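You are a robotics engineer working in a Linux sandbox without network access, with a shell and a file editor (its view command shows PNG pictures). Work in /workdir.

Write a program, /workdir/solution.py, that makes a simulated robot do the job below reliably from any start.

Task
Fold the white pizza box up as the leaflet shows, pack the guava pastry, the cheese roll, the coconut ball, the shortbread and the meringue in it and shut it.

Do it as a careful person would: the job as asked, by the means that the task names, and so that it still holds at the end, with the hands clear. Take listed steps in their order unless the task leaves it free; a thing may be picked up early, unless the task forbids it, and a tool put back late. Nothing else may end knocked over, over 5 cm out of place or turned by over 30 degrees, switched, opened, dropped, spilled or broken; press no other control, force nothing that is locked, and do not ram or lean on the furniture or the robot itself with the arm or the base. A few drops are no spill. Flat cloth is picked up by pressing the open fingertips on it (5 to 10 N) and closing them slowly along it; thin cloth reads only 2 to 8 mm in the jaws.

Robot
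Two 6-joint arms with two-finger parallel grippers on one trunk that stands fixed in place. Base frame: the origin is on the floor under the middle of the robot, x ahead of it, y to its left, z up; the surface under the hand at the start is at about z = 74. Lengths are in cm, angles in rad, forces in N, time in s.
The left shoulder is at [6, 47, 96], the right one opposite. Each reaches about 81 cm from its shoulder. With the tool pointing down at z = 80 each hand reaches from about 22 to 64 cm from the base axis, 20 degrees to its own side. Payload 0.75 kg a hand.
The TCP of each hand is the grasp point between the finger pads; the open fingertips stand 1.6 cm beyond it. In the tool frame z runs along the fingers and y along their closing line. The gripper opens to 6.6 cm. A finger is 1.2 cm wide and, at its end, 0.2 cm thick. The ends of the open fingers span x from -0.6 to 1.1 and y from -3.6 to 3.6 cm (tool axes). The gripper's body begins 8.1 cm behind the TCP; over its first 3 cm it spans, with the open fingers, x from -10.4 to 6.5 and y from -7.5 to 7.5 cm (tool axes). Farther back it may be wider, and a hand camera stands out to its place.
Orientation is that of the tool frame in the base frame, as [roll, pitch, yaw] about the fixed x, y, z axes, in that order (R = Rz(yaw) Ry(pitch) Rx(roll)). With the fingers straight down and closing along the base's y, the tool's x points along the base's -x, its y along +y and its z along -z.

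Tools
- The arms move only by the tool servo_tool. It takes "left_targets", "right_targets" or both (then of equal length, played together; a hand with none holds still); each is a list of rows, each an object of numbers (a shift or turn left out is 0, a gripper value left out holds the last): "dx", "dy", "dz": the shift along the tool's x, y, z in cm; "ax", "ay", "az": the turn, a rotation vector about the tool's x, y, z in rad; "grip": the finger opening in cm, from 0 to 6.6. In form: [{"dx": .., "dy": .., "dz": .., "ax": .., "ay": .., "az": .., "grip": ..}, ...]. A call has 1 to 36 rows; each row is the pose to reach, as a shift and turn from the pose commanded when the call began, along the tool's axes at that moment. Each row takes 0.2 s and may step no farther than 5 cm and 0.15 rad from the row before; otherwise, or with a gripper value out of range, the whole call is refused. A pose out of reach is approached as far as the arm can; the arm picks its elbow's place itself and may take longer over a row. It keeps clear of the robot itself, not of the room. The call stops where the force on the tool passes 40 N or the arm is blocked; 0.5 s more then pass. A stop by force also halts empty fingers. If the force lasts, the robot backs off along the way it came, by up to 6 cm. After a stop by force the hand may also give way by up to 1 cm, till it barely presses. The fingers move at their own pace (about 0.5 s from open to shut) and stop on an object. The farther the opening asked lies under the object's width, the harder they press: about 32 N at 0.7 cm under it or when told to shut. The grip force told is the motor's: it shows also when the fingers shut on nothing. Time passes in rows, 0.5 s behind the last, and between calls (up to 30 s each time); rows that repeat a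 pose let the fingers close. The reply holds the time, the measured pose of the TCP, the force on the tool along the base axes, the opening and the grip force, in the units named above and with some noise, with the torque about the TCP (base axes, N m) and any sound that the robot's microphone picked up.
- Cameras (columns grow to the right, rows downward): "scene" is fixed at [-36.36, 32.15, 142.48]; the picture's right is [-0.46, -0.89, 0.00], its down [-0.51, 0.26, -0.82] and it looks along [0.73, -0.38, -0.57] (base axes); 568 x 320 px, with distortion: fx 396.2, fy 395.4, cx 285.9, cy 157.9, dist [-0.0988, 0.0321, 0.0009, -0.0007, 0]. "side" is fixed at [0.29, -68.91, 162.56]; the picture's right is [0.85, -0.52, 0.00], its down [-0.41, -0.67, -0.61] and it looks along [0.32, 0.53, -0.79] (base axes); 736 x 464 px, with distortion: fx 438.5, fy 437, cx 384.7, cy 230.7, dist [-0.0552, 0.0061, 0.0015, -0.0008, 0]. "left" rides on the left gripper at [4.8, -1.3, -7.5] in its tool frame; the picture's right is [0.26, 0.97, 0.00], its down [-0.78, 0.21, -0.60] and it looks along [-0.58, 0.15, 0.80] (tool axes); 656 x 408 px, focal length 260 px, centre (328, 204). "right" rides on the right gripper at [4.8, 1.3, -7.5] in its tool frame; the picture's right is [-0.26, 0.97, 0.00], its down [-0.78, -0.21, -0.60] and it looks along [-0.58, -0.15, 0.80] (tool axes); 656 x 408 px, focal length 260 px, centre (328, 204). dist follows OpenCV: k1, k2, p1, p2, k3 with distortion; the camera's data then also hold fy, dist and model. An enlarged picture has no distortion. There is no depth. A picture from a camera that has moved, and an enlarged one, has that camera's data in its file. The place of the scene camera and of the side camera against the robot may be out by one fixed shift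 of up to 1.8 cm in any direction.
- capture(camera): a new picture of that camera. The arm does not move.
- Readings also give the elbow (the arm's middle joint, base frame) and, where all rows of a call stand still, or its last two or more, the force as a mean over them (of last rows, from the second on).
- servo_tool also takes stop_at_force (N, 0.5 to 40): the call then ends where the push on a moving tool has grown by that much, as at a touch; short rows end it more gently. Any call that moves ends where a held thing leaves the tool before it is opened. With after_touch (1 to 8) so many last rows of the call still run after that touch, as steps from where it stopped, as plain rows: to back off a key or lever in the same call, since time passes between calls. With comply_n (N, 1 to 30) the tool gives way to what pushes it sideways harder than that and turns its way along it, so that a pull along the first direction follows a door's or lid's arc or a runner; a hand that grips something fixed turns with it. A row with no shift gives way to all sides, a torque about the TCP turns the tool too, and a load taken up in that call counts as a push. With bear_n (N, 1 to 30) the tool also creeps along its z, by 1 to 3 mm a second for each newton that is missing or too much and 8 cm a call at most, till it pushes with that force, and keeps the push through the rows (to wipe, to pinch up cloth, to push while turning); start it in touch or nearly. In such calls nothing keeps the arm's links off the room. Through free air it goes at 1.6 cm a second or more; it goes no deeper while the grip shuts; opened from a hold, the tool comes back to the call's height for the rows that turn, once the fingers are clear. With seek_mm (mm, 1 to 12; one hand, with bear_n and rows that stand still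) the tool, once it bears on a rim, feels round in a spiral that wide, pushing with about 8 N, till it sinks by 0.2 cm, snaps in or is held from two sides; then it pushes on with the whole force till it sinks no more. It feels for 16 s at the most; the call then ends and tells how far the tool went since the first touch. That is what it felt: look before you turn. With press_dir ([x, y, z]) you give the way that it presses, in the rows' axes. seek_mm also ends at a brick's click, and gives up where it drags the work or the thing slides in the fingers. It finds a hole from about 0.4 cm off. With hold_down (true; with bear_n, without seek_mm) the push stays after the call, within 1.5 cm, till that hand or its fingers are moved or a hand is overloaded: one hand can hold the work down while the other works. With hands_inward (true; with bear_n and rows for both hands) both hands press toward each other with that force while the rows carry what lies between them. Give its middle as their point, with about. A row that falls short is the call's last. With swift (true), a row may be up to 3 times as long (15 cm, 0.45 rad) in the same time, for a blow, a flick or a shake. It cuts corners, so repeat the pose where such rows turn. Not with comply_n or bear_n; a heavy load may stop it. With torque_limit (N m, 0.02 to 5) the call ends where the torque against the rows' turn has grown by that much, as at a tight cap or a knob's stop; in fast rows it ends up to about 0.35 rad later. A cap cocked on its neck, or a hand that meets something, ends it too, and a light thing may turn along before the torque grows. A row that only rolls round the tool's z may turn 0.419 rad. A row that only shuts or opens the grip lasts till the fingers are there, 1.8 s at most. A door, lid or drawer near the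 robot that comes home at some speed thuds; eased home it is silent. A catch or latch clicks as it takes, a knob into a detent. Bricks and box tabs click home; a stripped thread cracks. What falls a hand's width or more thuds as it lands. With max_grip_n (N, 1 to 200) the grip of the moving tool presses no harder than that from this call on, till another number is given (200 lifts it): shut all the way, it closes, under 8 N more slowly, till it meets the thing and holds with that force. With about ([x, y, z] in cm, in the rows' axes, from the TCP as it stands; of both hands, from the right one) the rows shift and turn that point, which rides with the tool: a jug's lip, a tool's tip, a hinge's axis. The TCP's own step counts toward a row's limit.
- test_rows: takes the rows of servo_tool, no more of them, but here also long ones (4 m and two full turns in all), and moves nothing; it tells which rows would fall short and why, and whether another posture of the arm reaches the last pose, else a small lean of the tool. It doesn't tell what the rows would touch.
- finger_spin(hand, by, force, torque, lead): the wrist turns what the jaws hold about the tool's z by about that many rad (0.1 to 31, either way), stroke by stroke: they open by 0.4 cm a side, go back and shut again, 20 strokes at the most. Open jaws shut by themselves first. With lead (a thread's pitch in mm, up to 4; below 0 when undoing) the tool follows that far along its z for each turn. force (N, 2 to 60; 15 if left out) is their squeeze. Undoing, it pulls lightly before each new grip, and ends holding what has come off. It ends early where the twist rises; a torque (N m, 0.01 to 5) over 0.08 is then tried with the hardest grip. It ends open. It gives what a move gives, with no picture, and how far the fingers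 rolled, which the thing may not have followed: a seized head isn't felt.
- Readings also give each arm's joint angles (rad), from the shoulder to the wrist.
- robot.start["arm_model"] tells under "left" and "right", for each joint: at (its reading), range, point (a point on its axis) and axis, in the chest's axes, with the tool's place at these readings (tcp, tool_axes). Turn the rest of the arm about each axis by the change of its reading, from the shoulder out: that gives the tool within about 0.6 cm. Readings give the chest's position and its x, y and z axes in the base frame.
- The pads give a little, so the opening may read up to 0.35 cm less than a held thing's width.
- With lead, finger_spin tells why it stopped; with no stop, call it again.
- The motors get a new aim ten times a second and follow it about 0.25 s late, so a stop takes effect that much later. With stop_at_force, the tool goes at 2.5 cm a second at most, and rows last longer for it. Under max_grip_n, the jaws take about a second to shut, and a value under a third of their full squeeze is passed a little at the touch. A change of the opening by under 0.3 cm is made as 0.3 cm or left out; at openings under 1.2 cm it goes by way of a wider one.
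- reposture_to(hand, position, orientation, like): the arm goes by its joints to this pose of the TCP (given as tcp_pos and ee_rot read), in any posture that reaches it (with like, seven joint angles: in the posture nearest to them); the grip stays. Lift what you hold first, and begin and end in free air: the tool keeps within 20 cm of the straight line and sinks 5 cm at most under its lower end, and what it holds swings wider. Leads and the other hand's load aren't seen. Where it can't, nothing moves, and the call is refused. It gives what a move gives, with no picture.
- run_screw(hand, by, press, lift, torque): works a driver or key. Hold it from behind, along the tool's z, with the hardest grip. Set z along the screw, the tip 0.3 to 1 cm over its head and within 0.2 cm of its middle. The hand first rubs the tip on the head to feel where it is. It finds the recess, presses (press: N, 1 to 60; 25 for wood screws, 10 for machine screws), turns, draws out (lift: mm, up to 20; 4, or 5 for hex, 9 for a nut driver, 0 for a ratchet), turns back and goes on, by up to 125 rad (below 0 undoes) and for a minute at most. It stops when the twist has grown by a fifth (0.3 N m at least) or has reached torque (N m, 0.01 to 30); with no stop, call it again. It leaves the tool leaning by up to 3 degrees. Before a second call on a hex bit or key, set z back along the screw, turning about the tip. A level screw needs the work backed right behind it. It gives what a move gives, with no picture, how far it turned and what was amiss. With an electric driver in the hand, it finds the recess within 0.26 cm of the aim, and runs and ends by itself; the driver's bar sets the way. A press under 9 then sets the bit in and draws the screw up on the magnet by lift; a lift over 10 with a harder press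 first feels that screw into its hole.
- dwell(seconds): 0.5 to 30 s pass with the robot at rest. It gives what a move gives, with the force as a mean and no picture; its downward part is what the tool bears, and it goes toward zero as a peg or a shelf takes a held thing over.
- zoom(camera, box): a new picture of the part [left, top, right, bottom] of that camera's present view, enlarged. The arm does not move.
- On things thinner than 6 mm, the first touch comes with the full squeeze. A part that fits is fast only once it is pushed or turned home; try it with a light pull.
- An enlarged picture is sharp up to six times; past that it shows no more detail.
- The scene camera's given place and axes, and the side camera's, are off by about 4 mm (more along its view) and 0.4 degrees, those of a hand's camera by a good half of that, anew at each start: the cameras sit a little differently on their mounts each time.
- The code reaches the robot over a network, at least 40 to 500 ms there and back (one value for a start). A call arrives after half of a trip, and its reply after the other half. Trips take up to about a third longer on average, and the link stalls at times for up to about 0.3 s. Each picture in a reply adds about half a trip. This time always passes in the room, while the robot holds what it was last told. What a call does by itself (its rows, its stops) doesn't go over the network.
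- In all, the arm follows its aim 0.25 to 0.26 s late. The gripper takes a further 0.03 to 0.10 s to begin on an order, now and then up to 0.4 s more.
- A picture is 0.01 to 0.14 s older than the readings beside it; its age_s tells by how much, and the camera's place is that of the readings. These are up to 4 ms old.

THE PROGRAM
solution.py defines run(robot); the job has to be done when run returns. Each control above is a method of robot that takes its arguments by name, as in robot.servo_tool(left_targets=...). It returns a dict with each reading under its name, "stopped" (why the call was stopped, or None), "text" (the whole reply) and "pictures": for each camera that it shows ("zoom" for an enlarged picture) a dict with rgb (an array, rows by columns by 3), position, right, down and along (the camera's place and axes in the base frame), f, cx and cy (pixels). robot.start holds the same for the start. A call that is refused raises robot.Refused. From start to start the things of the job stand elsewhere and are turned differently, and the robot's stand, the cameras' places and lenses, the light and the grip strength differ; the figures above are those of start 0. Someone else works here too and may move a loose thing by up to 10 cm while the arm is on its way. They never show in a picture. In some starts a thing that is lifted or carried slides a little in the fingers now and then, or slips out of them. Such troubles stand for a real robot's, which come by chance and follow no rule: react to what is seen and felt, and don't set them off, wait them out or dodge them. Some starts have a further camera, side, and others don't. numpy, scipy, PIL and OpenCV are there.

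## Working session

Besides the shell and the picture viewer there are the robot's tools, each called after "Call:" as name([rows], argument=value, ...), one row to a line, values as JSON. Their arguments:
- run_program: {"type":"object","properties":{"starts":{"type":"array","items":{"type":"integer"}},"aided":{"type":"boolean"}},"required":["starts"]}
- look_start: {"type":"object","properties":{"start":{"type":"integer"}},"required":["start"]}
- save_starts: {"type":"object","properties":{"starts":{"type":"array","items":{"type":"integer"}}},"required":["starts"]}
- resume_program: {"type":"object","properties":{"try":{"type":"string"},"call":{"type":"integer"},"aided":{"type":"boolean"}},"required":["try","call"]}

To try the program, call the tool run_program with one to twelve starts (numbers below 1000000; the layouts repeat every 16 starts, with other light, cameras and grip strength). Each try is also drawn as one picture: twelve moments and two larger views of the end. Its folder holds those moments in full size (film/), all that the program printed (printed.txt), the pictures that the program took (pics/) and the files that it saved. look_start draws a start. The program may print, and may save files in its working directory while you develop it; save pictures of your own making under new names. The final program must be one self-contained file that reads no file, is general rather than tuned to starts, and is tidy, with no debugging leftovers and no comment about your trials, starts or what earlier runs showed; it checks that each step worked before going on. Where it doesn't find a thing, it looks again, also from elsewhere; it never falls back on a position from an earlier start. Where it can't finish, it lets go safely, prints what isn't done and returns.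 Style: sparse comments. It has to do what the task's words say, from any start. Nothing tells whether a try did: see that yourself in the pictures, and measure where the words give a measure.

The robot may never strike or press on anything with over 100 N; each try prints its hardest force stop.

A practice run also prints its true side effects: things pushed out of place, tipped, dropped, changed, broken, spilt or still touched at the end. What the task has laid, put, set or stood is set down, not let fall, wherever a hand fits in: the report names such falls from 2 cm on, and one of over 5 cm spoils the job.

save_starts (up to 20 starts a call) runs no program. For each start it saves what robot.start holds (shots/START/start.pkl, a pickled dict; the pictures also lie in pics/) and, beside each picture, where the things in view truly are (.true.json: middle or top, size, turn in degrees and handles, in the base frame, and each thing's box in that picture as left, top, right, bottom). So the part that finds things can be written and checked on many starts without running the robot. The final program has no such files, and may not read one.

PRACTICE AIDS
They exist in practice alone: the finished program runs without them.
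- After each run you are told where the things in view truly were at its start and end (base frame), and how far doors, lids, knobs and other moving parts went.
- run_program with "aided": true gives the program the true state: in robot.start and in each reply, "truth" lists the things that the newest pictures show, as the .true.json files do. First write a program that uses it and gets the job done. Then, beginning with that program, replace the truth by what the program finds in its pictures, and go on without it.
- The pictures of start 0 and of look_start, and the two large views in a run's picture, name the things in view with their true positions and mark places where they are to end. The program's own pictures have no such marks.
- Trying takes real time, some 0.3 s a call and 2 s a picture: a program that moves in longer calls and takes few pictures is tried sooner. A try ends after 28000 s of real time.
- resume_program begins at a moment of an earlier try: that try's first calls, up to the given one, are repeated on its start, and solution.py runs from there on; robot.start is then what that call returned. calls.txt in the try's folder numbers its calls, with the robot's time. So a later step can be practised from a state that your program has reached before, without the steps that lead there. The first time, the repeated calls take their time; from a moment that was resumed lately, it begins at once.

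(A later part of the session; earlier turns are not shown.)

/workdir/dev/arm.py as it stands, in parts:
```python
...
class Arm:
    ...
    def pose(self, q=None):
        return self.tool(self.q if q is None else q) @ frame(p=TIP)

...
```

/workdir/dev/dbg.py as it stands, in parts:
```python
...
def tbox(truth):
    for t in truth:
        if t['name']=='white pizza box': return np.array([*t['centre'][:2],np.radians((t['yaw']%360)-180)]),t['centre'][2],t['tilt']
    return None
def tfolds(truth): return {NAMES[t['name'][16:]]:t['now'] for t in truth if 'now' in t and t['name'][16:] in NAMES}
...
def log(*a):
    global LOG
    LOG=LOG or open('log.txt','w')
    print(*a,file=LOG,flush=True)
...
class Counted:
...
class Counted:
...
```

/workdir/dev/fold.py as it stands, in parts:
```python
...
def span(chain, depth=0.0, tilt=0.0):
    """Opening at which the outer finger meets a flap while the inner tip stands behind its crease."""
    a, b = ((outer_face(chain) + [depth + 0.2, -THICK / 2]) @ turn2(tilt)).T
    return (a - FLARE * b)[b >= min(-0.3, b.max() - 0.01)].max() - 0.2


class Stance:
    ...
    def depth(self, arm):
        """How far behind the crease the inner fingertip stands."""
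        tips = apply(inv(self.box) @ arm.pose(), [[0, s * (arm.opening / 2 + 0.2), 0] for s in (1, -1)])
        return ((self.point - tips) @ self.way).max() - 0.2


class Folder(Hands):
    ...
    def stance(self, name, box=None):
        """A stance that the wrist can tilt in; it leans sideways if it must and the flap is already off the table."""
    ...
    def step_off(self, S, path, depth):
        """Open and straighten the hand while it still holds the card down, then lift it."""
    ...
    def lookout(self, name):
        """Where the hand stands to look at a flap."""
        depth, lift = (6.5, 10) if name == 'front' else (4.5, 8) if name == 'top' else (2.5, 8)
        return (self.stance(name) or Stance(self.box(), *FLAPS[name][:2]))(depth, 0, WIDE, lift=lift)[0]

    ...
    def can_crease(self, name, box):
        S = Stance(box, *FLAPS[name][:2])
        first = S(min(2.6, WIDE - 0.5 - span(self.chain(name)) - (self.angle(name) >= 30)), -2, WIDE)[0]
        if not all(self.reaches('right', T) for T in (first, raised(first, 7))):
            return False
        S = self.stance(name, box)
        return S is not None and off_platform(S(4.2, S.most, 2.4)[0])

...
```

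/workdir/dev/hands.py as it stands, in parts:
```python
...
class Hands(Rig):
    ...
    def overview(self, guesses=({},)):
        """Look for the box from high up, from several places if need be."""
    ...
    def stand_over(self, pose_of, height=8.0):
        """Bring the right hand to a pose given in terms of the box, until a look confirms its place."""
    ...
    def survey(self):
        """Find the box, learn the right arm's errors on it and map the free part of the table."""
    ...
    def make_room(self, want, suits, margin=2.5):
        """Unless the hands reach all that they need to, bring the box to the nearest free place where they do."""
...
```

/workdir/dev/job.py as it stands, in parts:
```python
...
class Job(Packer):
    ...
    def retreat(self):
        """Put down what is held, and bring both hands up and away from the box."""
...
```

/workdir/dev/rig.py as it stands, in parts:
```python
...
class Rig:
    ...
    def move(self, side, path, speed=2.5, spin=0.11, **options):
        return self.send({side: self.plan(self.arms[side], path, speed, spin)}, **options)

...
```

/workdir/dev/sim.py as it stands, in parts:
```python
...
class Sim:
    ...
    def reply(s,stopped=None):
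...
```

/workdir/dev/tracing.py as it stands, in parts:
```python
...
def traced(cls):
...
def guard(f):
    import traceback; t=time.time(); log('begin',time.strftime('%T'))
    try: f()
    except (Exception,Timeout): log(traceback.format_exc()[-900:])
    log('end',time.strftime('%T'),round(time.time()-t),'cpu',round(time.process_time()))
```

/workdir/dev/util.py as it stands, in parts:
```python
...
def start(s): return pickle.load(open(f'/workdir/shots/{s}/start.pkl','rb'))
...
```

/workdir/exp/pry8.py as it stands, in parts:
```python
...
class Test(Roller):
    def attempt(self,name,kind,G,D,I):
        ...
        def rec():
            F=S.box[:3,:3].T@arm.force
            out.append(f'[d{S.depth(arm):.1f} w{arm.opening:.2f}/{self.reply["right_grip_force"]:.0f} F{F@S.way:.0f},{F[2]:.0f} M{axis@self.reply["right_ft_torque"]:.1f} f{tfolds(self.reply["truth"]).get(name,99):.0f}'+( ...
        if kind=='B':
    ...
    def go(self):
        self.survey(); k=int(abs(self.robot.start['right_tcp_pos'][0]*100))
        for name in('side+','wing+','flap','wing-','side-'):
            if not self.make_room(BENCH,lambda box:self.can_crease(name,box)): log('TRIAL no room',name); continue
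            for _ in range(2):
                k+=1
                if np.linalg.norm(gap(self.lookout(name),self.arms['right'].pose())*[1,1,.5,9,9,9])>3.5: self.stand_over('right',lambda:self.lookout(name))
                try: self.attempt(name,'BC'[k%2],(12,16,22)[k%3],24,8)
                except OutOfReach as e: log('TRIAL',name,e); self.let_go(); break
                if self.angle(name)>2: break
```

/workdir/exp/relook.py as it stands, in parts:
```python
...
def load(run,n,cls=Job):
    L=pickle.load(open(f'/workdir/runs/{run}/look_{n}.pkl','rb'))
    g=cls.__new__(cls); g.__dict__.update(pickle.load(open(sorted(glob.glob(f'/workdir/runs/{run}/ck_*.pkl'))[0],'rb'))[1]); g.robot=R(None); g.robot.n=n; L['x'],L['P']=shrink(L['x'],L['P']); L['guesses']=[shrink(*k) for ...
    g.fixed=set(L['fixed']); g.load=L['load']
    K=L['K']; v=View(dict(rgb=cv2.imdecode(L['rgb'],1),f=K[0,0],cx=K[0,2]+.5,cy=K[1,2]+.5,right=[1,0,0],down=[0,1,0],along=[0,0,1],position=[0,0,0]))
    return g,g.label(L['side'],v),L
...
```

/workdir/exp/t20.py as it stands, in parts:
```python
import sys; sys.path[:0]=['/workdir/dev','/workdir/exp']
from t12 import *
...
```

Call:
run_program(starts=[79,93,94,76,88,72], aided=true)

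```text
start 79: the program ran to its end; ended at 1307 s after 502 calls; force stops 1, the hardest at 40 N; side effects: none; picture: runs/061_start79/film.png
truly, at the start (base frame, cm): white pizza box middle [44.9, -23.0, 74.1], turned 173.0 degrees; guava pastry middle [44.2, 19.0, 75.4], turned -54.0 degrees; white pizza box inside top [44.9, -23.2, 74.3], turned 173.0 degrees; cheese roll middle [49.3, 12.3, 75.5], turned -54.0 degrees; coconut ball middle [51.6, 23.6, 75.8], turned -59.0 degrees; shortbread middle [58.6, 18.0, 75.3], turned -60.0 degrees; meringue middle [59.0, 28.1, 75.9], turned -57.0 degrees; baking sheet middle [53.8, 20.0, 74.4], turned -59.0 degrees; white pizza box right front ear middle [33.0, -9.1, 74.1], turned to -0.0 degrees (shut 90.0, open 0.0); white pizza box right side middle [31.4, -21.3, 74.1], turned to 0.0 degrees (shut 90.0, open 0.0); white pizza box front wall middle [46.4, -11.1, 74.1], turned to -0.0 degrees (shut 90.0, open 0.0); white pizza box wall top middle [46.8, -8.3, 74.1], turned to -0.0 degrees (shut 90.0, open 0.0); white pizza box inner wall middle [47.1, -5.7, 74.1], turned to 0.0 degrees (shut 90.0, open 0.0); white pizza box right back ear middle [29.9, -33.2, 74.1], turned to 0.0 degrees (shut 90.0, open 0.0); white pizza box left front ear middle [59.9, -12.6, 74.1], turned to -0.0 degrees (shut 90.0, open 0.0); white pizza box back wall middle [43.3, -35.0, 74.1], turned to -0.0 degrees (shut 90.0, open 0.0)
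truly, at the end (base frame, cm): white pizza box middle [41.5, -41.9, 74.2], turned 132.0 degrees; guava pastry middle [44.2, 19.0, 75.4], turned -54.0 degrees; white pizza box inside top [41.3, -42.0, 74.3], turned 132.0 degrees; cheese roll middle [49.3, 12.3, 75.5], turned -54.0 degrees; coconut ball middle [51.6, 23.6, 75.8], turned -59.0 degrees; shortbread middle [58.6, 18.0, 75.3], turned -60.0 degrees; meringue middle [59.0, 28.1, 75.9], turned -57.0 degrees; white pizza box left lid wing middle [32.2, -67.3, 74.5], turned to 9.9 degrees (shut 90.0, open 0.0); white pizza box lid middle [24.0, -57.8, 74.1], turned to 0.1 degrees (shut 90.0, open 0.0); white pizza box left back ear middle [41.7, -60.0, 74.2], turned to 0.3 degrees (shut 90.0, open 0.0); white pizza box lid flap middle [15.8, -65.3, 74.2], turned to 0.7 degrees (shut 90.0, open 0.0); white pizza box back wall middle [32.5, -50.0, 74.2], turned to -0.1 degrees (shut 90.0, open 0.0); baking sheet middle [53.8, 20.0, 74.4], turned -59.0 degrees; white pizza box left side middle [50.6, -52.0, 74.2], turned to 0.3 degrees (shut 90.0, open 0.0); white pizza box right lid wing middle [15.3, -48.7, 74.2], turned to 0.2 degrees (shut 90.0, open 0.0); white pizza box right back ear middle [23.4, -40.0, 74.2], turned to 0.1 degrees (shut 90.0, open 0.0)
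truly, parts that move: white pizza box right front ear turns from 90 (shut) to 0 (open) degrees: -0 at the start, -0 to -0 on the way, 0 at the end; white pizza box right side turns from 90 (shut) to 0 (open) degrees: 0 at the start, 0 to 0.2 on the way, 0.1 at the end; white pizza box front wall turns from 90 (shut) to 0 (open) degrees: -0 at the start, -0 to 0.1 on the way, 0 at the end; white pizza box wall top turns from 90 (shut) to 0 (open) degrees: -0 at the start, -0 to -0 on the way, 0 at the end; white pizza box inner wall turns from 90 (shut) to 0 (open) degrees: 0 at the start, 0 to 0 on the way, 0 at the end; white pizza box right back ear turns from 90 (shut) to 0 (open) degrees: 0 at the start, 0 to 0.2 on the way, 0.1 at the end; white pizza box left front ear turns from 90 (shut) to 0 (open) degrees: -0 at the start, -0 to 0.1 on the way, 0.1 at the end; white pizza box back wall turns from 90 (shut) to 0 (open) degrees: -0 at the start, -0.3 to -0 on the way, -0.1 at the end

start 93: the program ran to its end; ended at 166 s after 58 calls; force stops 0; side effects: none; picture: runs/061_start93/film.png
truly, at the start (base frame, cm): white pizza box middle [28.2, -24.5, 74.1], turned -172.0 degrees; guava pastry middle [46.9, 13.3, 75.4], turned 109.0 degrees; white pizza box inside top [28.3, -24.7, 74.3], turned -172.0 degrees; cheese roll middle [43.9, 21.2, 75.5], turned 109.0 degrees; coconut ball middle [38.5, 11.0, 75.8], turned 104.0 degrees; shortbread middle [33.4, 18.4, 75.3], turned 104.0 degrees; meringue middle [30.1, 8.8, 75.9], turned 106.0 degrees; white pizza box left side middle [41.7, -22.5, 74.1], turned to 0.0 degrees (shut 90.0, open 0.0); white pizza box left front ear middle [39.9, -10.4, 74.1], turned to -0.0 degrees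 (shut 90.0, open 0.0); white pizza box front wall middle [26.5, -12.6, 74.1], turned to -0.0 degrees (shut 90.0, open 0.0); white pizza box wall top middle [26.1, -9.9, 74.1], turned to -0.0 degrees (shut 90.0, open 0.0); white pizza box inner wall middle [25.7, -7.2, 74.1], turned to 0.0 degrees (shut 90.0, open 0.0); white pizza box left back ear middle [43.4, -34.4, 74.1], turned to 0.0 degrees (shut 90.0, open 0.0); baking sheet middle [37.4, 15.1, 74.4], turned 105.0 degrees; white pizza box back wall middle [30.0, -36.5, 74.1], turned to -0.0 degrees (shut 90.0, open 0.0); leaflet middle [62.2, -31.3, 87.3], turned -84.0 degrees
truly, at the end (base frame, cm): white pizza box middle [24.4, -24.5, 74.2], turned -174.0 degrees; guava pastry middle [46.9, 13.3, 75.4], turned 109.0 degrees; white pizza box inside top [24.4, -24.7, 74.3], turned -174.0 degrees; cheese roll middle [43.9, 21.2, 75.5], turned 109.0 degrees; coconut ball middle [38.5, 11.0, 75.8], turned 104.0 degrees; shortbread middle [33.4, 18.4, 75.3], turned 104.0 degrees; meringue middle [30.1, 8.8, 75.9], turned 106.0 degrees; white pizza box left lid wing middle [39.4, -47.0, 74.3], turned to 3.2 degrees (shut 90.0, open 0.0); white pizza box left back ear middle [39.1, -35.1, 74.2], turned to 0.2 degrees (shut 90.0, open 0.0); white pizza box lid middle [26.8, -48.0, 74.1], turned to 0.1 degrees (shut 90.0, open 0.0); white pizza box lid flap middle [28.0, -59.1, 74.2], turned to 0.3 degrees (shut 90.0, open 0.0); white pizza box back wall middle [25.6, -36.5, 74.2], turned to -0.1 degrees (shut 90.0, open 0.0); white pizza box left side middle [37.9, -23.1, 74.2], turned to 0.0 degrees (shut 90.0, open 0.0); leaflet middle [62.2, -31.3, 87.3], turned -84.0 degrees; white pizza box right lid wing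 middle [14.4, -49.6, 74.2], turned to 0.4 degrees (shut 90.0, open 0.0); baking sheet middle [37.4, 15.1, 74.4], turned 105.0 degrees
truly, parts that move: white pizza box left side turns from 90 (shut) to 0 (open) degrees: 0 at the start, 0 to 0 on the way, 0 at the end; white pizza box left front ear turns from 90 (shut) to 0 (open) degrees: -0 at the start, -0 to -0 on the way, -0 at the end; white pizza box front wall turns from 90 (shut) to 0 (open) degrees: -0 at the start, -0 to -0 on the way, -0 at the end; white pizza box wall top turns from 90 (shut) to 0 (open) degrees: -0 at the start, -0 to -0 on the way, -0 at the end; white pizza box inner wall turns from 90 (shut) to 0 (open) degrees: 0 at the start, 0 to 0 on the way, 0 at the end; white pizza box left back ear turns from 90 (shut) to 0 (open) degrees: 0 at the start, 0 to 0.2 on the way, 0.2 at the end; white pizza box back wall turns from 90 (shut) to 0 (open) degrees: -0 at the start, -0.2 to -0 on the way, -0.1 at the end; white pizza box lid turns from 90 (shut) to 0 (open) degrees: 0 at the start, 0 to 0.1 on the way, 0.1 at the end

start 94: the program ran to its end; ended at 1341 s after 509 calls; force stops 0; side effects: none; picture: runs/061_start94/film.png
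truly, at the start (base frame, cm): white pizza box middle [37.0, -30.0, 74.1], turned -169.0 degrees; guava pastry middle [57.9, -4.5, 75.4], turned 72.0 degrees; white pizza box inside top [37.1, -30.2, 74.3], turned -169.0 degrees; cheese roll middle [60.2, 3.6, 75.5], turned 72.0 degrees; coconut ball middle [49.8, -1.2, 75.8], turned 67.0 degrees; shortbread middle [50.1, 7.7, 75.3], turned 67.0 degrees; meringue middle [41.7, 2.0, 75.9], turned 69.0 degrees; white pizza box back wall middle [39.4, -41.9, 74.1], turned to -0.0 degrees (shut 90.0, open 0.0); white pizza box left side middle [50.4, -27.4, 74.1], turned to 0.0 degrees (shut 90.0, open 0.0); white pizza box front wall middle [34.7, -18.2, 74.1], turned to -0.0 degrees (shut 90.0, open 0.0); white pizza box left back ear middle [52.6, -39.2, 74.1], turned to 0.0 degrees (shut 90.0, open 0.0); white pizza box right side middle [23.7, -32.7, 74.1], turned to 0.0 degrees (shut 90.0, open 0.0); white pizza box wall top middle [34.2, -15.5, 74.1], turned to -0.0 degrees (shut 90.0, open 0.0); white pizza box left front ear middle [48.0, -15.4, 74.1], turned to -0.0 degrees (shut 90.0, open 0.0); white pizza box right back ear middle [26.0, -44.4, 74.1], turned to 0.0 degrees (shut 90.0, open 0.0); cage roof middle [48.0, 73.0, 78.3], turned -90.0 degrees
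truly, at the end (base frame, cm): white pizza box middle [37.5, -27.9, 74.2], turned 162.0 degrees; guava pastry middle [57.9, -4.4, 75.4], turned 72.0 degrees; white pizza box inside top [37.5, -28.1, 74.3], turned 162.0 degrees; cheese roll middle [60.2, 3.7, 75.5], turned 72.0 degrees; coconut ball middle [49.8, -1.2, 75.8], turned 67.0 degrees; shortbread middle [50.2, 7.8, 75.3], turned 67.0 degrees; meringue middle [41.8, 2.1, 75.9], turned 69.0 degrees; white pizza box left lid wing middle [42.3, -54.5, 74.5], turned to 11.1 degrees (shut 90.0, open 0.0); white pizza box lid middle [30.4, -50.4, 74.1], turned to 0.1 degrees (shut 90.0, open 0.0); white pizza box left back ear middle [46.8, -43.5, 74.2], turned to 0.3 degrees (shut 90.0, open 0.0); white pizza box lid flap middle [27.0, -61.0, 74.2], turned to 0.6 degrees (shut 90.0, open 0.0); white pizza box back wall middle [33.9, -39.4, 74.2], turned to -0.1 degrees (shut 90.0, open 0.0); white pizza box right lid wing middle [18.3, -46.9, 74.2], turned to 0.7 degrees (shut 90.0, open 0.0); white pizza box left side middle [50.5, -32.0, 74.2], turned to 0.3 degrees (shut 90.0, open 0.0); white pizza box right back ear middle [21.0, -35.3, 74.2], turned to 0.1 degrees (shut 90.0, open 0.0); leaflet middle [71.9, -48.0, 87.3], turned -104.0 degrees
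truly, parts that move: white pizza box back wall turns from 90 (shut) to 0 (open) degrees: -0 at the start, -0.3 to 0.1 on the way, -0.1 at the end; white pizza box left side turns from 90 (shut) to 0 (open) degrees: 0 at the start, 0 to 0.3 on the way, 0.3 at the end; white pizza box front wall turns from 90 (shut) to 0 (open) degrees: -0 at the start, -0 to 0.2 on the way, 0 at the end; white pizza box left back ear turns from 90 (shut) to 0 (open) degrees: 0 at the start, 0 to 0.4 on the way, 0.3 at the end; white pizza box right side turns from 90 (shut) to 0 (open) degrees: 0 at the start, 0 to 0.3 on the way, 0.2 at the end; white pizza box wall top turns from 90 (shut) to 0 (open) degrees: -0 at the start, -0 to -0 on the way, 0 at the end; white pizza box left front ear turns from 90 (shut) to 0 (open) degrees: -0 at the start, -0 to 0.1 on the way, 0.1 at the end; white pizza box right back ear turns from 90 (shut) to 0 (open) degrees: 0 at the start, 0 to 0.2 on the way, 0.1 at the end

start 76: the program ran to its end; ended at 521 s after 238 calls; force stops 0; side effects: none; picture: runs/061_start76/film.png
truly, at the start (base frame, cm): white pizza box middle [36.8, -26.3, 74.1], turned 155.0 degrees; guava pastry middle [48.9, 27.0, 75.4], turned -139.0 degrees; white pizza box inside top [36.7, -26.5, 74.3], turned 155.0 degrees; cheese roll middle [42.7, 21.3, 75.5], turned -139.0 degrees; coconut ball middle [54.1, 20.0, 75.8], turned -144.0 degrees; shortbread middle [49.2, 12.6, 75.3], turned -144.0 degrees; meringue middle [59.3, 13.1, 75.9], turned -142.0 degrees; white pizza box front wall middle [41.8, -15.4, 74.1], turned to -0.0 degrees (shut 90.0, open 0.0); white pizza box wall top middle [43.0, -12.9, 74.1], turned to -0.0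 degrees (shut 90.0, open 0.0); white pizza box inner wall middle [44.1, -10.4, 74.1], turned to -0.0 degrees (shut 90.0, open 0.0); baking sheet middle [50.7, 17.5, 74.4], turned -143.0 degrees; white pizza box right front ear middle [29.6, -9.6, 74.1], turned to 0.0 degrees (shut 90.0, open 0.0); white pizza box right side middle [24.5, -20.7, 74.1], turned to 0.0 degrees (shut 90.0, open 0.0); white pizza box left front ear middle [54.2, -20.8, 74.1], turned to -0.0 degrees (shut 90.0, open 0.0); white pizza box left side middle [49.1, -32.0, 74.1], turned to 0.0 degrees (shut 90.0, open 0.0); white pizza box back wall middle [31.8, -37.3, 74.1], turned to -0.0 degrees (shut 90.0, open 0.0)
truly, at the end (base frame, cm): white pizza box middle [40.5, -47.8, 74.2], turned 137.0 degrees; guava pastry middle [48.9, 27.0, 75.4], turned -139.0 degrees; white pizza box inside top [40.4, -47.9, 74.3], turned 137.0 degrees; cheese roll middle [42.7, 21.3, 75.5], turned -139.0 degrees; coconut ball middle [54.1, 20.0, 75.8], turned -144.0 degrees; shortbread middle [49.2, 12.6, 75.3], turned -144.0 degrees; meringue middle [59.3, 13.1, 75.9], turned -142.0 degrees; white pizza box left lid wing middle [33.4, -73.9, 74.2], turned to 0.3 degrees (shut 90.0, open 0.0); white pizza box lid middle [24.4, -65.1, 74.1], turned to 0.1 degrees (shut 90.0, open 0.0); white pizza box left back ear middle [42.2, -65.8, 74.2], turned to 0.3 degrees (shut 90.0, open 0.0); white pizza box lid flap middle [16.8, -73.2, 74.2], turned to 0.7 degrees (shut 90.0, open 0.0); white pizza box back wall middle [32.3, -56.6, 74.2], turned to -0.1 degrees (shut 90.0, open 0.0); baking sheet middle [50.7, 17.5, 74.4], turned -143.0 degrees; white pizza box right lid wing middle [15.0, -56.7, 74.2],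 turned to 0.3 degrees (shut 90.0, open 0.0); white pizza box left side middle [50.4, -57.0, 74.2], turned to 0.3 degrees (shut 90.0, open 0.0); white pizza box right back ear middle [22.4, -47.3, 74.2], turned to 0.2 degrees (shut 90.0, open 0.0)
truly, parts that move: white pizza box front wall turns from 90 (shut) to 0 (open) degrees: -0 at the start, -0 to 0.1 on the way, 0 at the end; white pizza box wall top turns from 90 (shut) to 0 (open) degrees: -0 at the start, -0 to -0 on the way, 0 at the end; white pizza box inner wall turns from 90 (shut) to 0 (open) degrees: -0 at the start, -0 to -0 on the way, 0 at the end; white pizza box right front ear turns from 90 (shut) to 0 (open) degrees: 0 at the start, 0 to 0.1 on the way, 0 at the end; white pizza box right side turns from 90 (shut) to 0 (open) degrees: 0 at the start, 0 to 0.2 on the way, 0.2 at the end; white pizza box left front ear turns from 90 (shut) to 0 (open) degrees: -0 at the start, -0 to 0.1 on the way, 0.1 at the end; white pizza box left side turns from 90 (shut) to 0 (open) degrees: 0 at the start, 0 to 0.3 on the way, 0.3 at the end; white pizza box back wall turns from 90 (shut) to 0 (open) degrees: -0 at the start, -0.1 to 0.1 on the way, -0.1 at the end

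start 88: the program ran to its end; ended at 1255 s after 471 calls; force stops 1, the hardest at 40 N; side effects: none; picture: runs/061_start88/film.png
truly, at the start (base frame, cm): white pizza box middle [43.4, -13.2, 74.1], turned -178.0 degrees; guava pastry middle [43.5, 31.8, 75.4], turned 164.0 degrees; white pizza box inside top [43.4, -13.4, 74.3], turned -178.0 degrees; cheese roll middle [35.3, 33.9, 75.5], turned 164.0 degrees; coconut ball middle [40.5, 23.6, 75.8], turned 159.0 degrees; shortbread middle [31.5, 23.7, 75.3], turned 159.0 degrees; meringue middle [37.4, 15.5, 75.9], turned 161.0 degrees; white pizza box right front ear middle [29.4, -1.5, 74.1], turned to -0.0 degrees (shut 90.0, open 0.0); white pizza box right side middle [29.9, -13.7, 74.1], turned to 0.0 degrees (shut 90.0, open 0.0); white pizza box front wall middle [43.0, -1.2, 74.1], turned to -0.0 degrees (shut 90.0, open 0.0); baking sheet middle [36.5, 25.1, 74.4], turned 159.0 degrees; white pizza box wall top middle [42.9, 1.6, 74.1], turned to -0.0 degrees (shut 90.0, open 0.0); white pizza box inner wall middle [42.8, 4.3, 74.1], turned to 0.0 degrees (shut 90.0, open 0.0); white pizza box right back ear middle [30.3, -25.7, 74.1], turned to 0.0 degrees (shut 90.0, open 0.0); white pizza box back wall middle [43.9, -25.3, 74.1], turned to -0.0 degrees (shut 90.0, open 0.0); white pizza box left front ear middle [56.5, -0.5, 74.1], turned to -0.0 degrees (shut 90.0, open 0.0)
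truly, at the end (base frame, cm): white pizza box middle [40.0, -14.9, 74.2], turned 130.0 degrees; guava pastry middle [43.5, 31.8, 75.4], turned 164.0 degrees; white pizza box inside top [39.9, -15.0, 74.3], turned 130.0 degrees; cheese roll middle [35.3, 33.9, 75.5], turned 164.0 degrees; coconut ball middle [40.5, 23.6, 75.8], turned 159.0 degrees; shortbread middle [31.5, 23.7, 75.3], turned 159.0 degrees; meringue middle [37.4, 15.5, 75.9], turned 161.0 degrees; white pizza box left lid wing middle [29.9, -40.0, 74.3], turned to 4.6 degrees (shut 90.0, open 0.0); white pizza box lid middle [22.0, -30.2, 74.1], turned to 0.1 degrees (shut 90.0, open 0.0); white pizza box left back ear middle [39.6, -33.0, 74.2], turned to 0.2 degrees (shut 90.0, open 0.0); white pizza box lid flap middle [13.5, -37.3, 74.2], turned to 0.8 degrees (shut 90.0, open 0.0); white pizza box back wall middle [30.8, -22.7, 74.2], turned to -0.1 degrees (shut 90.0, open 0.0); white pizza box right lid wing middle [13.6, -20.8, 74.2], turned to 0.7 degrees (shut 90.0, open 0.0); white pizza box left side middle [48.8, -25.2, 74.2], turned to 0.4 degrees (shut 90.0, open 0.0); baking sheet middle [36.5, 25.1, 74.4], turned 159.0 degrees; white pizza box right back ear middle [22.1, -12.3, 74.2], turned to 0.2 degrees (shut 90.0, open 0.0)
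truly, parts that move: white pizza box right front ear turns from 90 (shut) to 0 (open) degrees: -0 at the start, -0 to 0.2 on the way, 0 at the end; white pizza box right side turns from 90 (shut) to 0 (open) degrees: 0 at the start, 0 to 0.3 on the way, 0.3 at the end; white pizza box front wall turns from 90 (shut) to 0 (open) degrees: -0 at the start, -0 to 0.1 on the way, 0.1 at the end; white pizza box wall top turns from 90 (shut) to 0 (open) degrees: -0 at the start, -0 to -0 on the way, 0 at the end; white pizza box inner wall turns from 90 (shut) to 0 (open) degrees: 0 at the start, 0 to 0 on the way, -0 at the end; white pizza box right back ear turns from 90 (shut) to 0 (open) degrees: 0 at the start, 0 to 0.3 on the way, 0.2 at the end; white pizza box back wall turns from 90 (shut) to 0 (open) degrees: -0 at the start, -0.2 to 0.1 on the way, -0.1 at the end; white pizza box left front ear turns from 90 (shut) to 0 (open) degrees: -0 at the start, -0 to 0.1 on the way, 0.1 at the end

start 72: the program ran to its end; ended at 1430 s after 508 calls; force stops 1, the hardest at 40 N; side effects: none; picture: runs/061_start72/film.png
truly, at the start (base frame, cm): white pizza box middle [43.4, -13.2, 74.1], turned -178.0 degrees; guava pastry middle [43.5, 31.8, 75.4], turned 164.0 degrees; white pizza box inside top [43.4, -13.4, 74.3], turned -178.0 degrees; cheese roll middle [35.3, 33.9, 75.5], turned 164.0 degrees; coconut ball middle [40.5, 23.6, 75.8], turned 159.0 degrees; shortbread middle [31.5, 23.7, 75.3], turned 159.0 degrees; meringue middle [37.4, 15.5, 75.9], turned 161.0 degrees; baking sheet middle [36.5, 25.1, 74.4], turned 159.0 degrees; white pizza box right front ear middle [29.4, -1.5, 74.1], turned to -0.0 degrees (shut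 90.0, open 0.0); white pizza box front wall middle [43.0, -1.2, 74.1], turned to -0.0 degrees (shut 90.0, open 0.0); white pizza box right side middle [29.9, -13.7, 74.1], turned to 0.0 degrees (shut 90.0, open 0.0); white pizza box wall top middle [42.9, 1.6, 74.1], turned to -0.0 degrees (shut 90.0, open 0.0); white pizza box inner wall middle [42.8, 4.3, 74.1], turned to 0.0 degrees (shut 90.0, open 0.0); white pizza box right back ear middle [30.3, -25.7, 74.1], turned to 0.0 degrees (shut 90.0, open 0.0); white pizza box back wall middle [43.9, -25.3, 74.1], turned to -0.0 degrees (shut 90.0, open 0.0); white pizza box left front ear middle [56.5, -0.5, 74.1], turned to -0.0 degrees (shut 90.0, open 0.0)
truly, at the end (base frame, cm): white pizza box middle [41.1, -21.1, 74.2], turned 151.0 degrees; guava pastry middle [43.5, 31.8, 75.4], turned 164.0 degrees; white pizza box inside top [41.0, -21.3, 74.3], turned 151.0 degrees; cheese roll middle [35.3, 33.9, 75.5], turned 164.0 degrees; coconut ball middle [40.5, 23.6, 75.8], turned 159.0 degrees; shortbread middle [31.5, 23.7, 75.3], turned 159.0 degrees; meringue middle [37.4, 15.5, 75.9], turned 161.0 degrees; white pizza box left lid wing middle [40.7, -48.2, 74.5], turned to 10.1 degrees (shut 90.0, open 0.0); white pizza box left back ear middle [47.3, -38.2, 74.2], turned to 0.3 degrees (shut 90.0, open 0.0); white pizza box lid middle [29.8, -41.9, 74.1], turned to 0.1 degrees (shut 90.0, open 0.0); white pizza box lid flap middle [24.5, -51.7, 74.2], turned to 0.6 degrees (shut 90.0, open 0.0); white pizza box back wall middle [35.4, -31.7, 74.2], turned to -0.1 degrees (shut 90.0, open 0.0); baking sheet middle [36.5, 25.1, 74.4], turned 159.0 degrees; white pizza box left side middle [53.0, -27.6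, 74.2], turned to 0.3 degrees (shut 90.0, open 0.0); white pizza box right lid wing middle [18.6, -36.2, 74.2], turned to 0.7 degrees (shut 90.0, open 0.0); white pizza box right back ear middle [23.5, -25.2, 74.2], turned to 0.2 degrees (shut 90.0, open 0.0)
truly, parts that move: white pizza box right front ear turns from 90 (shut) to 0 (open) degrees: -0 at the start, -0 to 0.1 on the way, 0.1 at the end; white pizza box front wall turns from 90 (shut) to 0 (open) degrees: -0 at the start, -0 to 0.2 on the way, 0 at the end; white pizza box right side turns from 90 (shut) to 0 (open) degrees: 0 at the start, 0 to 0.2 on the way, 0.2 at the end; white pizza box wall top turns from 90 (shut) to 0 (open) degrees: -0 at the start, -0 to -0 on the way, 0 at the end; white pizza box inner wall turns from 90 (shut) to 0 (open) degrees: 0 at the start, 0 to 0 on the way, -0 at the end; white pizza box right back ear turns from 90 (shut) to 0 (open) degrees: 0 at the start, 0 to 0.2 on the way, 0.2 at the end; white pizza box back wall turns from 90 (shut) to 0 (open) degrees: -0 at the start, -0.3 to 0.1 on the way, -0.1 at the end; white pizza box left front ear turns from 90 (shut) to 0 (open) degrees: -0 at the start, -0 to 0.1 on the way, 0.1 at the end
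```

```bash
cd /workdir; for s in 93 76; do tail -5 runs/061_start$s/log.txt | cut -c1-200; done; python3 - <<'E'
import json,glob,numpy as np
R=[]
for r in sorted(glob.glob('runs/061_start*')):
    P=[json.loads(l[2:]) for l in open(r+'/log.txt') if l.startswith('P ')]
    for p in P: p['run']=r[-2:]
    print(r[-2:],len(P),' '.join(f"{p['rest'] if p['rest'] is not None else -9:.0f}>{p['peak'] if p['peak'] is not None else -9:.0f}" for p in P))
    R+=P
import pickle; pickle.dump(R,open('/tmp/R.pkl','wb'))
E
```

```text
    S.point += np.cross(S.way, UP) * p['along']
    ^^^^^^^
AttributeError: 'NoneType' object has no attribute 'point'

end 20:37:25 252 cpu 14
    S.point += np.cross(S.way, UP) * p['along']
    ^^^^^^^
AttributeError: 'NoneType' object has no attribute 'point'

end 20:45:58 766 cpu 53
72 67 0>1 1>16 2>16 2>3 3>19 4>18 4>20 5>19 6>20 6>19 6>21 6>18 6>22 6>16 7>20 7>23 7>20 7>19 8>22 7>21 7>22 8>21 8>23 9>20 8>21 8>20 8>24 8>22 8>22 8>21 8>24 8>22 9>22 9>22 9>24 9>23 9>24 9>22 9>22 10>24 10>26 9>21 10>24 10>24 10>24 10>24 10>23 10>23 10>22 10>22 10>24 10>24 11>23 10>21 10>21 10>25 11>25 9>22 10>22 10>21 10>24 10>21 10>24 10>24 10>24 10>22 10>21
76 18 0>0 0>0 0>1 1>0 0>0 0>0 0>0 0>13 0>1 1>15 0>12 0>14 0>13 0>0 0>0 0>0 0>15 0>15
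79 65 0>0 0>16 1>2 2>14 1>0 0>15 1>2 2>15 2>18 2>13 3>18 4>17 4>18 4>20 5>21 6>19 6>19 6>20 6>20 6>22 6>19 7>20 7>21 7>22 7>24 8>24 8>23 8>16 10>23 8>25 9>22 9>24 9>22 10>23 9>22 9>24 9>21 9>23 9>24 9>23 9>22 9>19 10>24 9>24 9>21 10>26 10>23 10>25 10>22 10>25 10>20 11>23 10>24 10>24 10>24 10>25 10>21 10>25 10>21 10>23 10>21 10>24 10>22 10>15 10>23
88 59 0>0 0>14 0>13 0>14 0>13 0>0 0>12 0>14 0>10 0>13 0>0 0>0 0>1 1>12 0>14 0>12 0>14 0>0 0>12 0>10 0>1 1>12 0>13 0>13 0>13 0>14 0>0 0>0 0>14 0>0 0>0 0>10 0>0 0>14 0>0 0>1 1>10 0>0 0>12 0>0 0>15 0>10 0>0 0>13 0>1 0>1 1>17 1>1 1>14 2>17 2>17 3>17 4>16 3>20 4>17 5>18 4>18 5>18 4>18
93 7 0>0 0>1 1>16 1>17 1>15 2>17 3>15
94 67 0>0 0>0 0>17 2>16 2>17 3>3 3>17 4>18 4>19 5>19 5>20 6>21 6>21 6>21 7>22 7>23 8>20 8>23 8>23 8>24 8>21 9>24 8>23 8>21 9>24 9>20 9>24 9>21 9>25 9>22 9>24 9>21 10>26 9>20 10>24 10>23 11>24 10>23 10>25 10>26 10>26 10>23 10>24 10>26 10>24 10>24 11>24 10>26 10>24 10>24 10>23 11>25 10>24 10>24 10>24 10>27 11>25 11>26 11>25 11>27 11>22 11>24 10>23 11>27 11>25 13>25 11>25
```

```bash
cd /workdir; python3 - <<'E'
import pickle,numpy as np
R=[p for p in pickle.load(open('/tmp/R.pkl','rb')) if p['rest'] is not None and p['rest']<1.3]
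y=np.array([p['peak']>8 for p in R],float); print(len(R),y.mean())
K=['tilt','share','G','I','D','D0','along','half','yaw','lean','step','d','more','rest','w','g','dd']
for k in K:
    x=np.array([p[k] for p in R],float); u=np.unique(x)
    if len(u)<=3: print(k,[(v,int((x==v).sum()),round(y[x==v].mean(),2)) for v in u])
    else:
        o=np.argsort(x); print(k,[(round(x[c].mean(),2),round(y[c].mean(),2)) for c in np.array_split(o,4)])
from scipy.optimize import minimize
F=['tilt','share','G','I','D','D0','along','step','d','more','rest']
X=np.array([[p[k] for k in F]+[abs(p['yaw']),p['yaw'],abs(p['lean']),p['lean']] for p in R],float); X=(X-X.mean(0))/X.std(0); X=np.c_[X,np.ones(len(X))]
f=lambda b:np.sum(np.logaddexp(0,X@b)-y*(X@b))+.3*b@b
b=minimize(f,np.zeros(X.shape[1])).x; p=1/(1+np.exp(-X@b)); se=np.sqrt(np.diag(np.linalg.inv(X.T@(X*(p*(1-p))[:,None])+.6*np.eye(len(b)))))
for k,v,s in zip(F+['|yaw|','yaw','|lean|','lean','c'],b,se): print(k,round(v,2),round(v/s,1))
E
```

```text
82 0.5121951219512195
tilt [(np.float64(-2.98), np.float64(0.57)), (np.float64(-2.32), np.float64(0.57)), (np.float64(-1.74), np.float64(0.55)), (np.float64(-1.3), np.float64(0.35))]
share [(np.float64(0.12), np.float64(0.57)), (np.float64(0.39), np.float64(0.62)), (np.float64(0.69), np.float64(0.3)), (np.float64(0.97), np.float64(0.55))]
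G [(np.float64(7.81), np.float64(0.29)), (np.float64(11.45), np.float64(0.57)), (np.float64(14.56), np.float64(0.55)), (np.float64(16.98), np.float64(0.65))]
I [(np.float64(1.9), np.float64(0.38)), (np.float64(5.98), np.float64(0.57)), (np.float64(8.68), np.float64(0.5)), (np.float64(11.63), np.float64(0.6))]
D [(np.float64(17.06), np.float64(0.43)), (np.float64(20.66), np.float64(0.57)), (np.float64(23.38), np.float64(0.45)), (np.float64(25.93), np.float64(0.6))]
D0 [(np.float64(13.25), np.float64(0.48)), (np.float64(15.74), np.float64(0.52)), (np.float64(17.83), np.float64(0.45)), (np.float64(20.44), np.float64(0.6))]
along [(np.float64(-1.94), np.float64(0.57)), (np.float64(-0.95), np.float64(0.57)), (np.float64(0.71), np.float64(0.4)), (np.float64(2.09), np.float64(0.5))]
half [(np.float64(0.0), 37, np.float64(0.49)), (np.float64(1.0), 45, np.float64(0.53))]
yaw [(np.float64(-9.0), 23, np.float64(0.39)), (np.float64(0.0), 43, np.float64(0.63)), (np.float64(9.0), 16, np.float64(0.38))]
lean [(np.float64(-5.0), 11, np.float64(0.55)), (np.float64(0.0), 49, np.float64(0.57)), (np.float64(5.0), 22, np.float64(0.36))]
step [(np.float64(1.15), np.float64(0.52)), (np.float64(1.51), np.float64(0.62)), (np.float64(2.01), np.float64(0.4)), (np.float64(2.37), np.float64(0.5))]
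d [(np.float64(1.1), np.float64(0.71)), (np.float64(1.5), np.float64(0.52)), (np.float64(1.86), np.float64(0.45)), (np.float64(2.21), np.float64(0.35))]
more [(np.float64(0.3), 24, np.float64(0.42)), (np.float64(1.0), 58, np.float64(0.55))]
rest [(np.float64(0.07), np.float64(0.33)), (np.float64(0.2), np.float64(0.48)), (np.float64(0.3), np.float64(0.55)), (np.float64(0.73), np.float64(0.7))]
w [(np.float64(-0.47), np.float64(0.43)), (np.float64(-0.3), np.float64(0.76)), (np.float64(-0.02), np.float64(0.55)), (np.float64(0.23), np.float64(0.3))]
g [(np.float64(3.7), np.float64(0.33)), (np.float64(7.25), np.float64(0.57)), (np.float64(8.64), np.float64(0.45)), (np.float64(12.1), np.float64(0.7))]
dd [(np.float64(-0.22), np.float64(0.38)), (np.float64(-0.02), np.float64(0.62)), (np.float64(0.11), np.float64(0.55)), (np.float64(0.34), np.float64(0.5))]
tilt -0.24 -0.8
share -0.2 -0.7
G 0.94 2.8
I 0.58 1.9
D 0.31 1.0
D0 0.16 0.6
along -0.1 -0.3
step -0.19 -0.6
d -0.66 -2.0
more 0.4 1.3
rest 0.86 2.5
|yaw| -0.67 -2.2
yaw -0.4 -1.2
|lean| -0.06 -0.2
lean -0.17 -0.6
c 0.09 0.3
```

```bash
cd /workdir; cat > solution.py <<'E'
import sys; sys.path[:0]=['/workdir/dev','/workdir/exp']
from tracing import *
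from job import *
import json
def trial(g,name,p):
    S, arm = g.stance(name), g.arms['right']
    S.point += np.cross(S.way, UP) * p['along']
    reach=span([(name,0)]); tilt=p['tilt']; d=p['d']; w0=min(WIDE,d+reach+0.45); sh=p['share']
    ok = g.move('right', [S(d,tilt,w0,lift=5)]+[S(d, tilt, w0, lift=k) for k in (1.1, 0.15)] + [S(d, tilt, w0, down=p['D0'], share=sh)]
                   + [S(d, tilt, reach + d - p['c'], down=p['D0'], inward=p['I0'], share=sh)] * 3, 1.5, max_grip_n=p['G'])
    w, d = arm.opening, S.depth(arm); p['w']=w-reach-p['d']; p['g']=g.reply['right_grip_force']; p['dd']=d-p['d']
    end=10.5*4.05/(4.05+p['d'])-2.0; tilts=np.linspace(tilt,end,int((end-tilt)/p['step']+1.5))[1:]
    if ok:
        ok=g.move('right', [S(d, t, w - t * t / 2400, down=p['D'], inward=p['I'], share=p['sh2'], grip=max(0, w - 1 - t / 25)) for t in tilts], 1.0, 0.09, onward=False)
    p['stop']=(g.reply['stopped'] or '')[:60]; p['peak']=tfolds(g.reply['truth']).get(name); p['w1']=arm.opening-w; p['g1']=g.reply['right_grip_force']
    d = S.depth(arm)
    g.step_off(S, [S(d, 2, min(WIDE, arm.opening + 1), down=12), S(d, 0, WIDE, down=12)] * ok, d)
def test(g):
    rng=np.random.default_rng(int(abs(g.robot.start['right_tcp_pos'][0]*1000+g.robot.start['right_tcp_pos'][1]*77777))+1)
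    g.survey(); t0=time.time(); name='wing+'
    while time.time()-t0<2100:
        try:
            turn=np.degrees(g.x[BOX][2]); name='side+' if turn<-14 and name=='wing+' else 'wing+' if turn>-6 else name
            if (tfolds(g.reply['truth']).get(name) or 0)>1.2: name=next(n for n in rng.permutation(['wing+','side+','wing-','flap']) if n!=name)
            if g.x[BOX][0]<38 or not g.can_crease(name,g.box()):
                if not g.make_room(BENCH, lambda box: g.can_crease(name, box) and box[0,3]>38.5): g.make_room(BENCH, lambda box: g.can_crease(name, box))
            if np.linalg.norm(gap(g.lookout(name), g.arms['right'].pose()) * [1, 1, 0.5, 9, 9, 9]) > 3.5: g.stand_over(lambda: g.lookout(name))
            if g.stance(name) is None: name='side+'; continue
            U=rng.uniform
            p=dict(name=name,tilt=U(-3.4,-1.5),share=U(0,1),sh2=float(rng.choice([0,0,.4])),G=U(10,24),I=U(5,16),D=U(18,27),D0=U(13,22),I0=U(0,8),c=U(.3,1.1),along=U(-2.5,2.5),step=U(1,2.2),d=U(.5,2.3))
            p['rest']=tfolds(g.reply['truth']).get(name); b0=tbox(g.reply['truth']); p['bx']=g.x[BOX][0]
            trial(g,name,p)
            g.hop('right',g.lookout(name),WIDE); g.see(drift=1.0); b1=tbox(g.reply['truth']); p['slid']=b0 and b1 and b1[0][0]-b0[0][0]
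            log('P',json.dumps(p))
        except (Unfinished,OutOfReach) as e: log('E',e); g.retreat(); g.overview()
def run(robot):
    T=traced(Job); T.note=lambda *a:None
    g=T(Counted(robot))
    guard(lambda: test(g))
E
```

```text
(no output)
```

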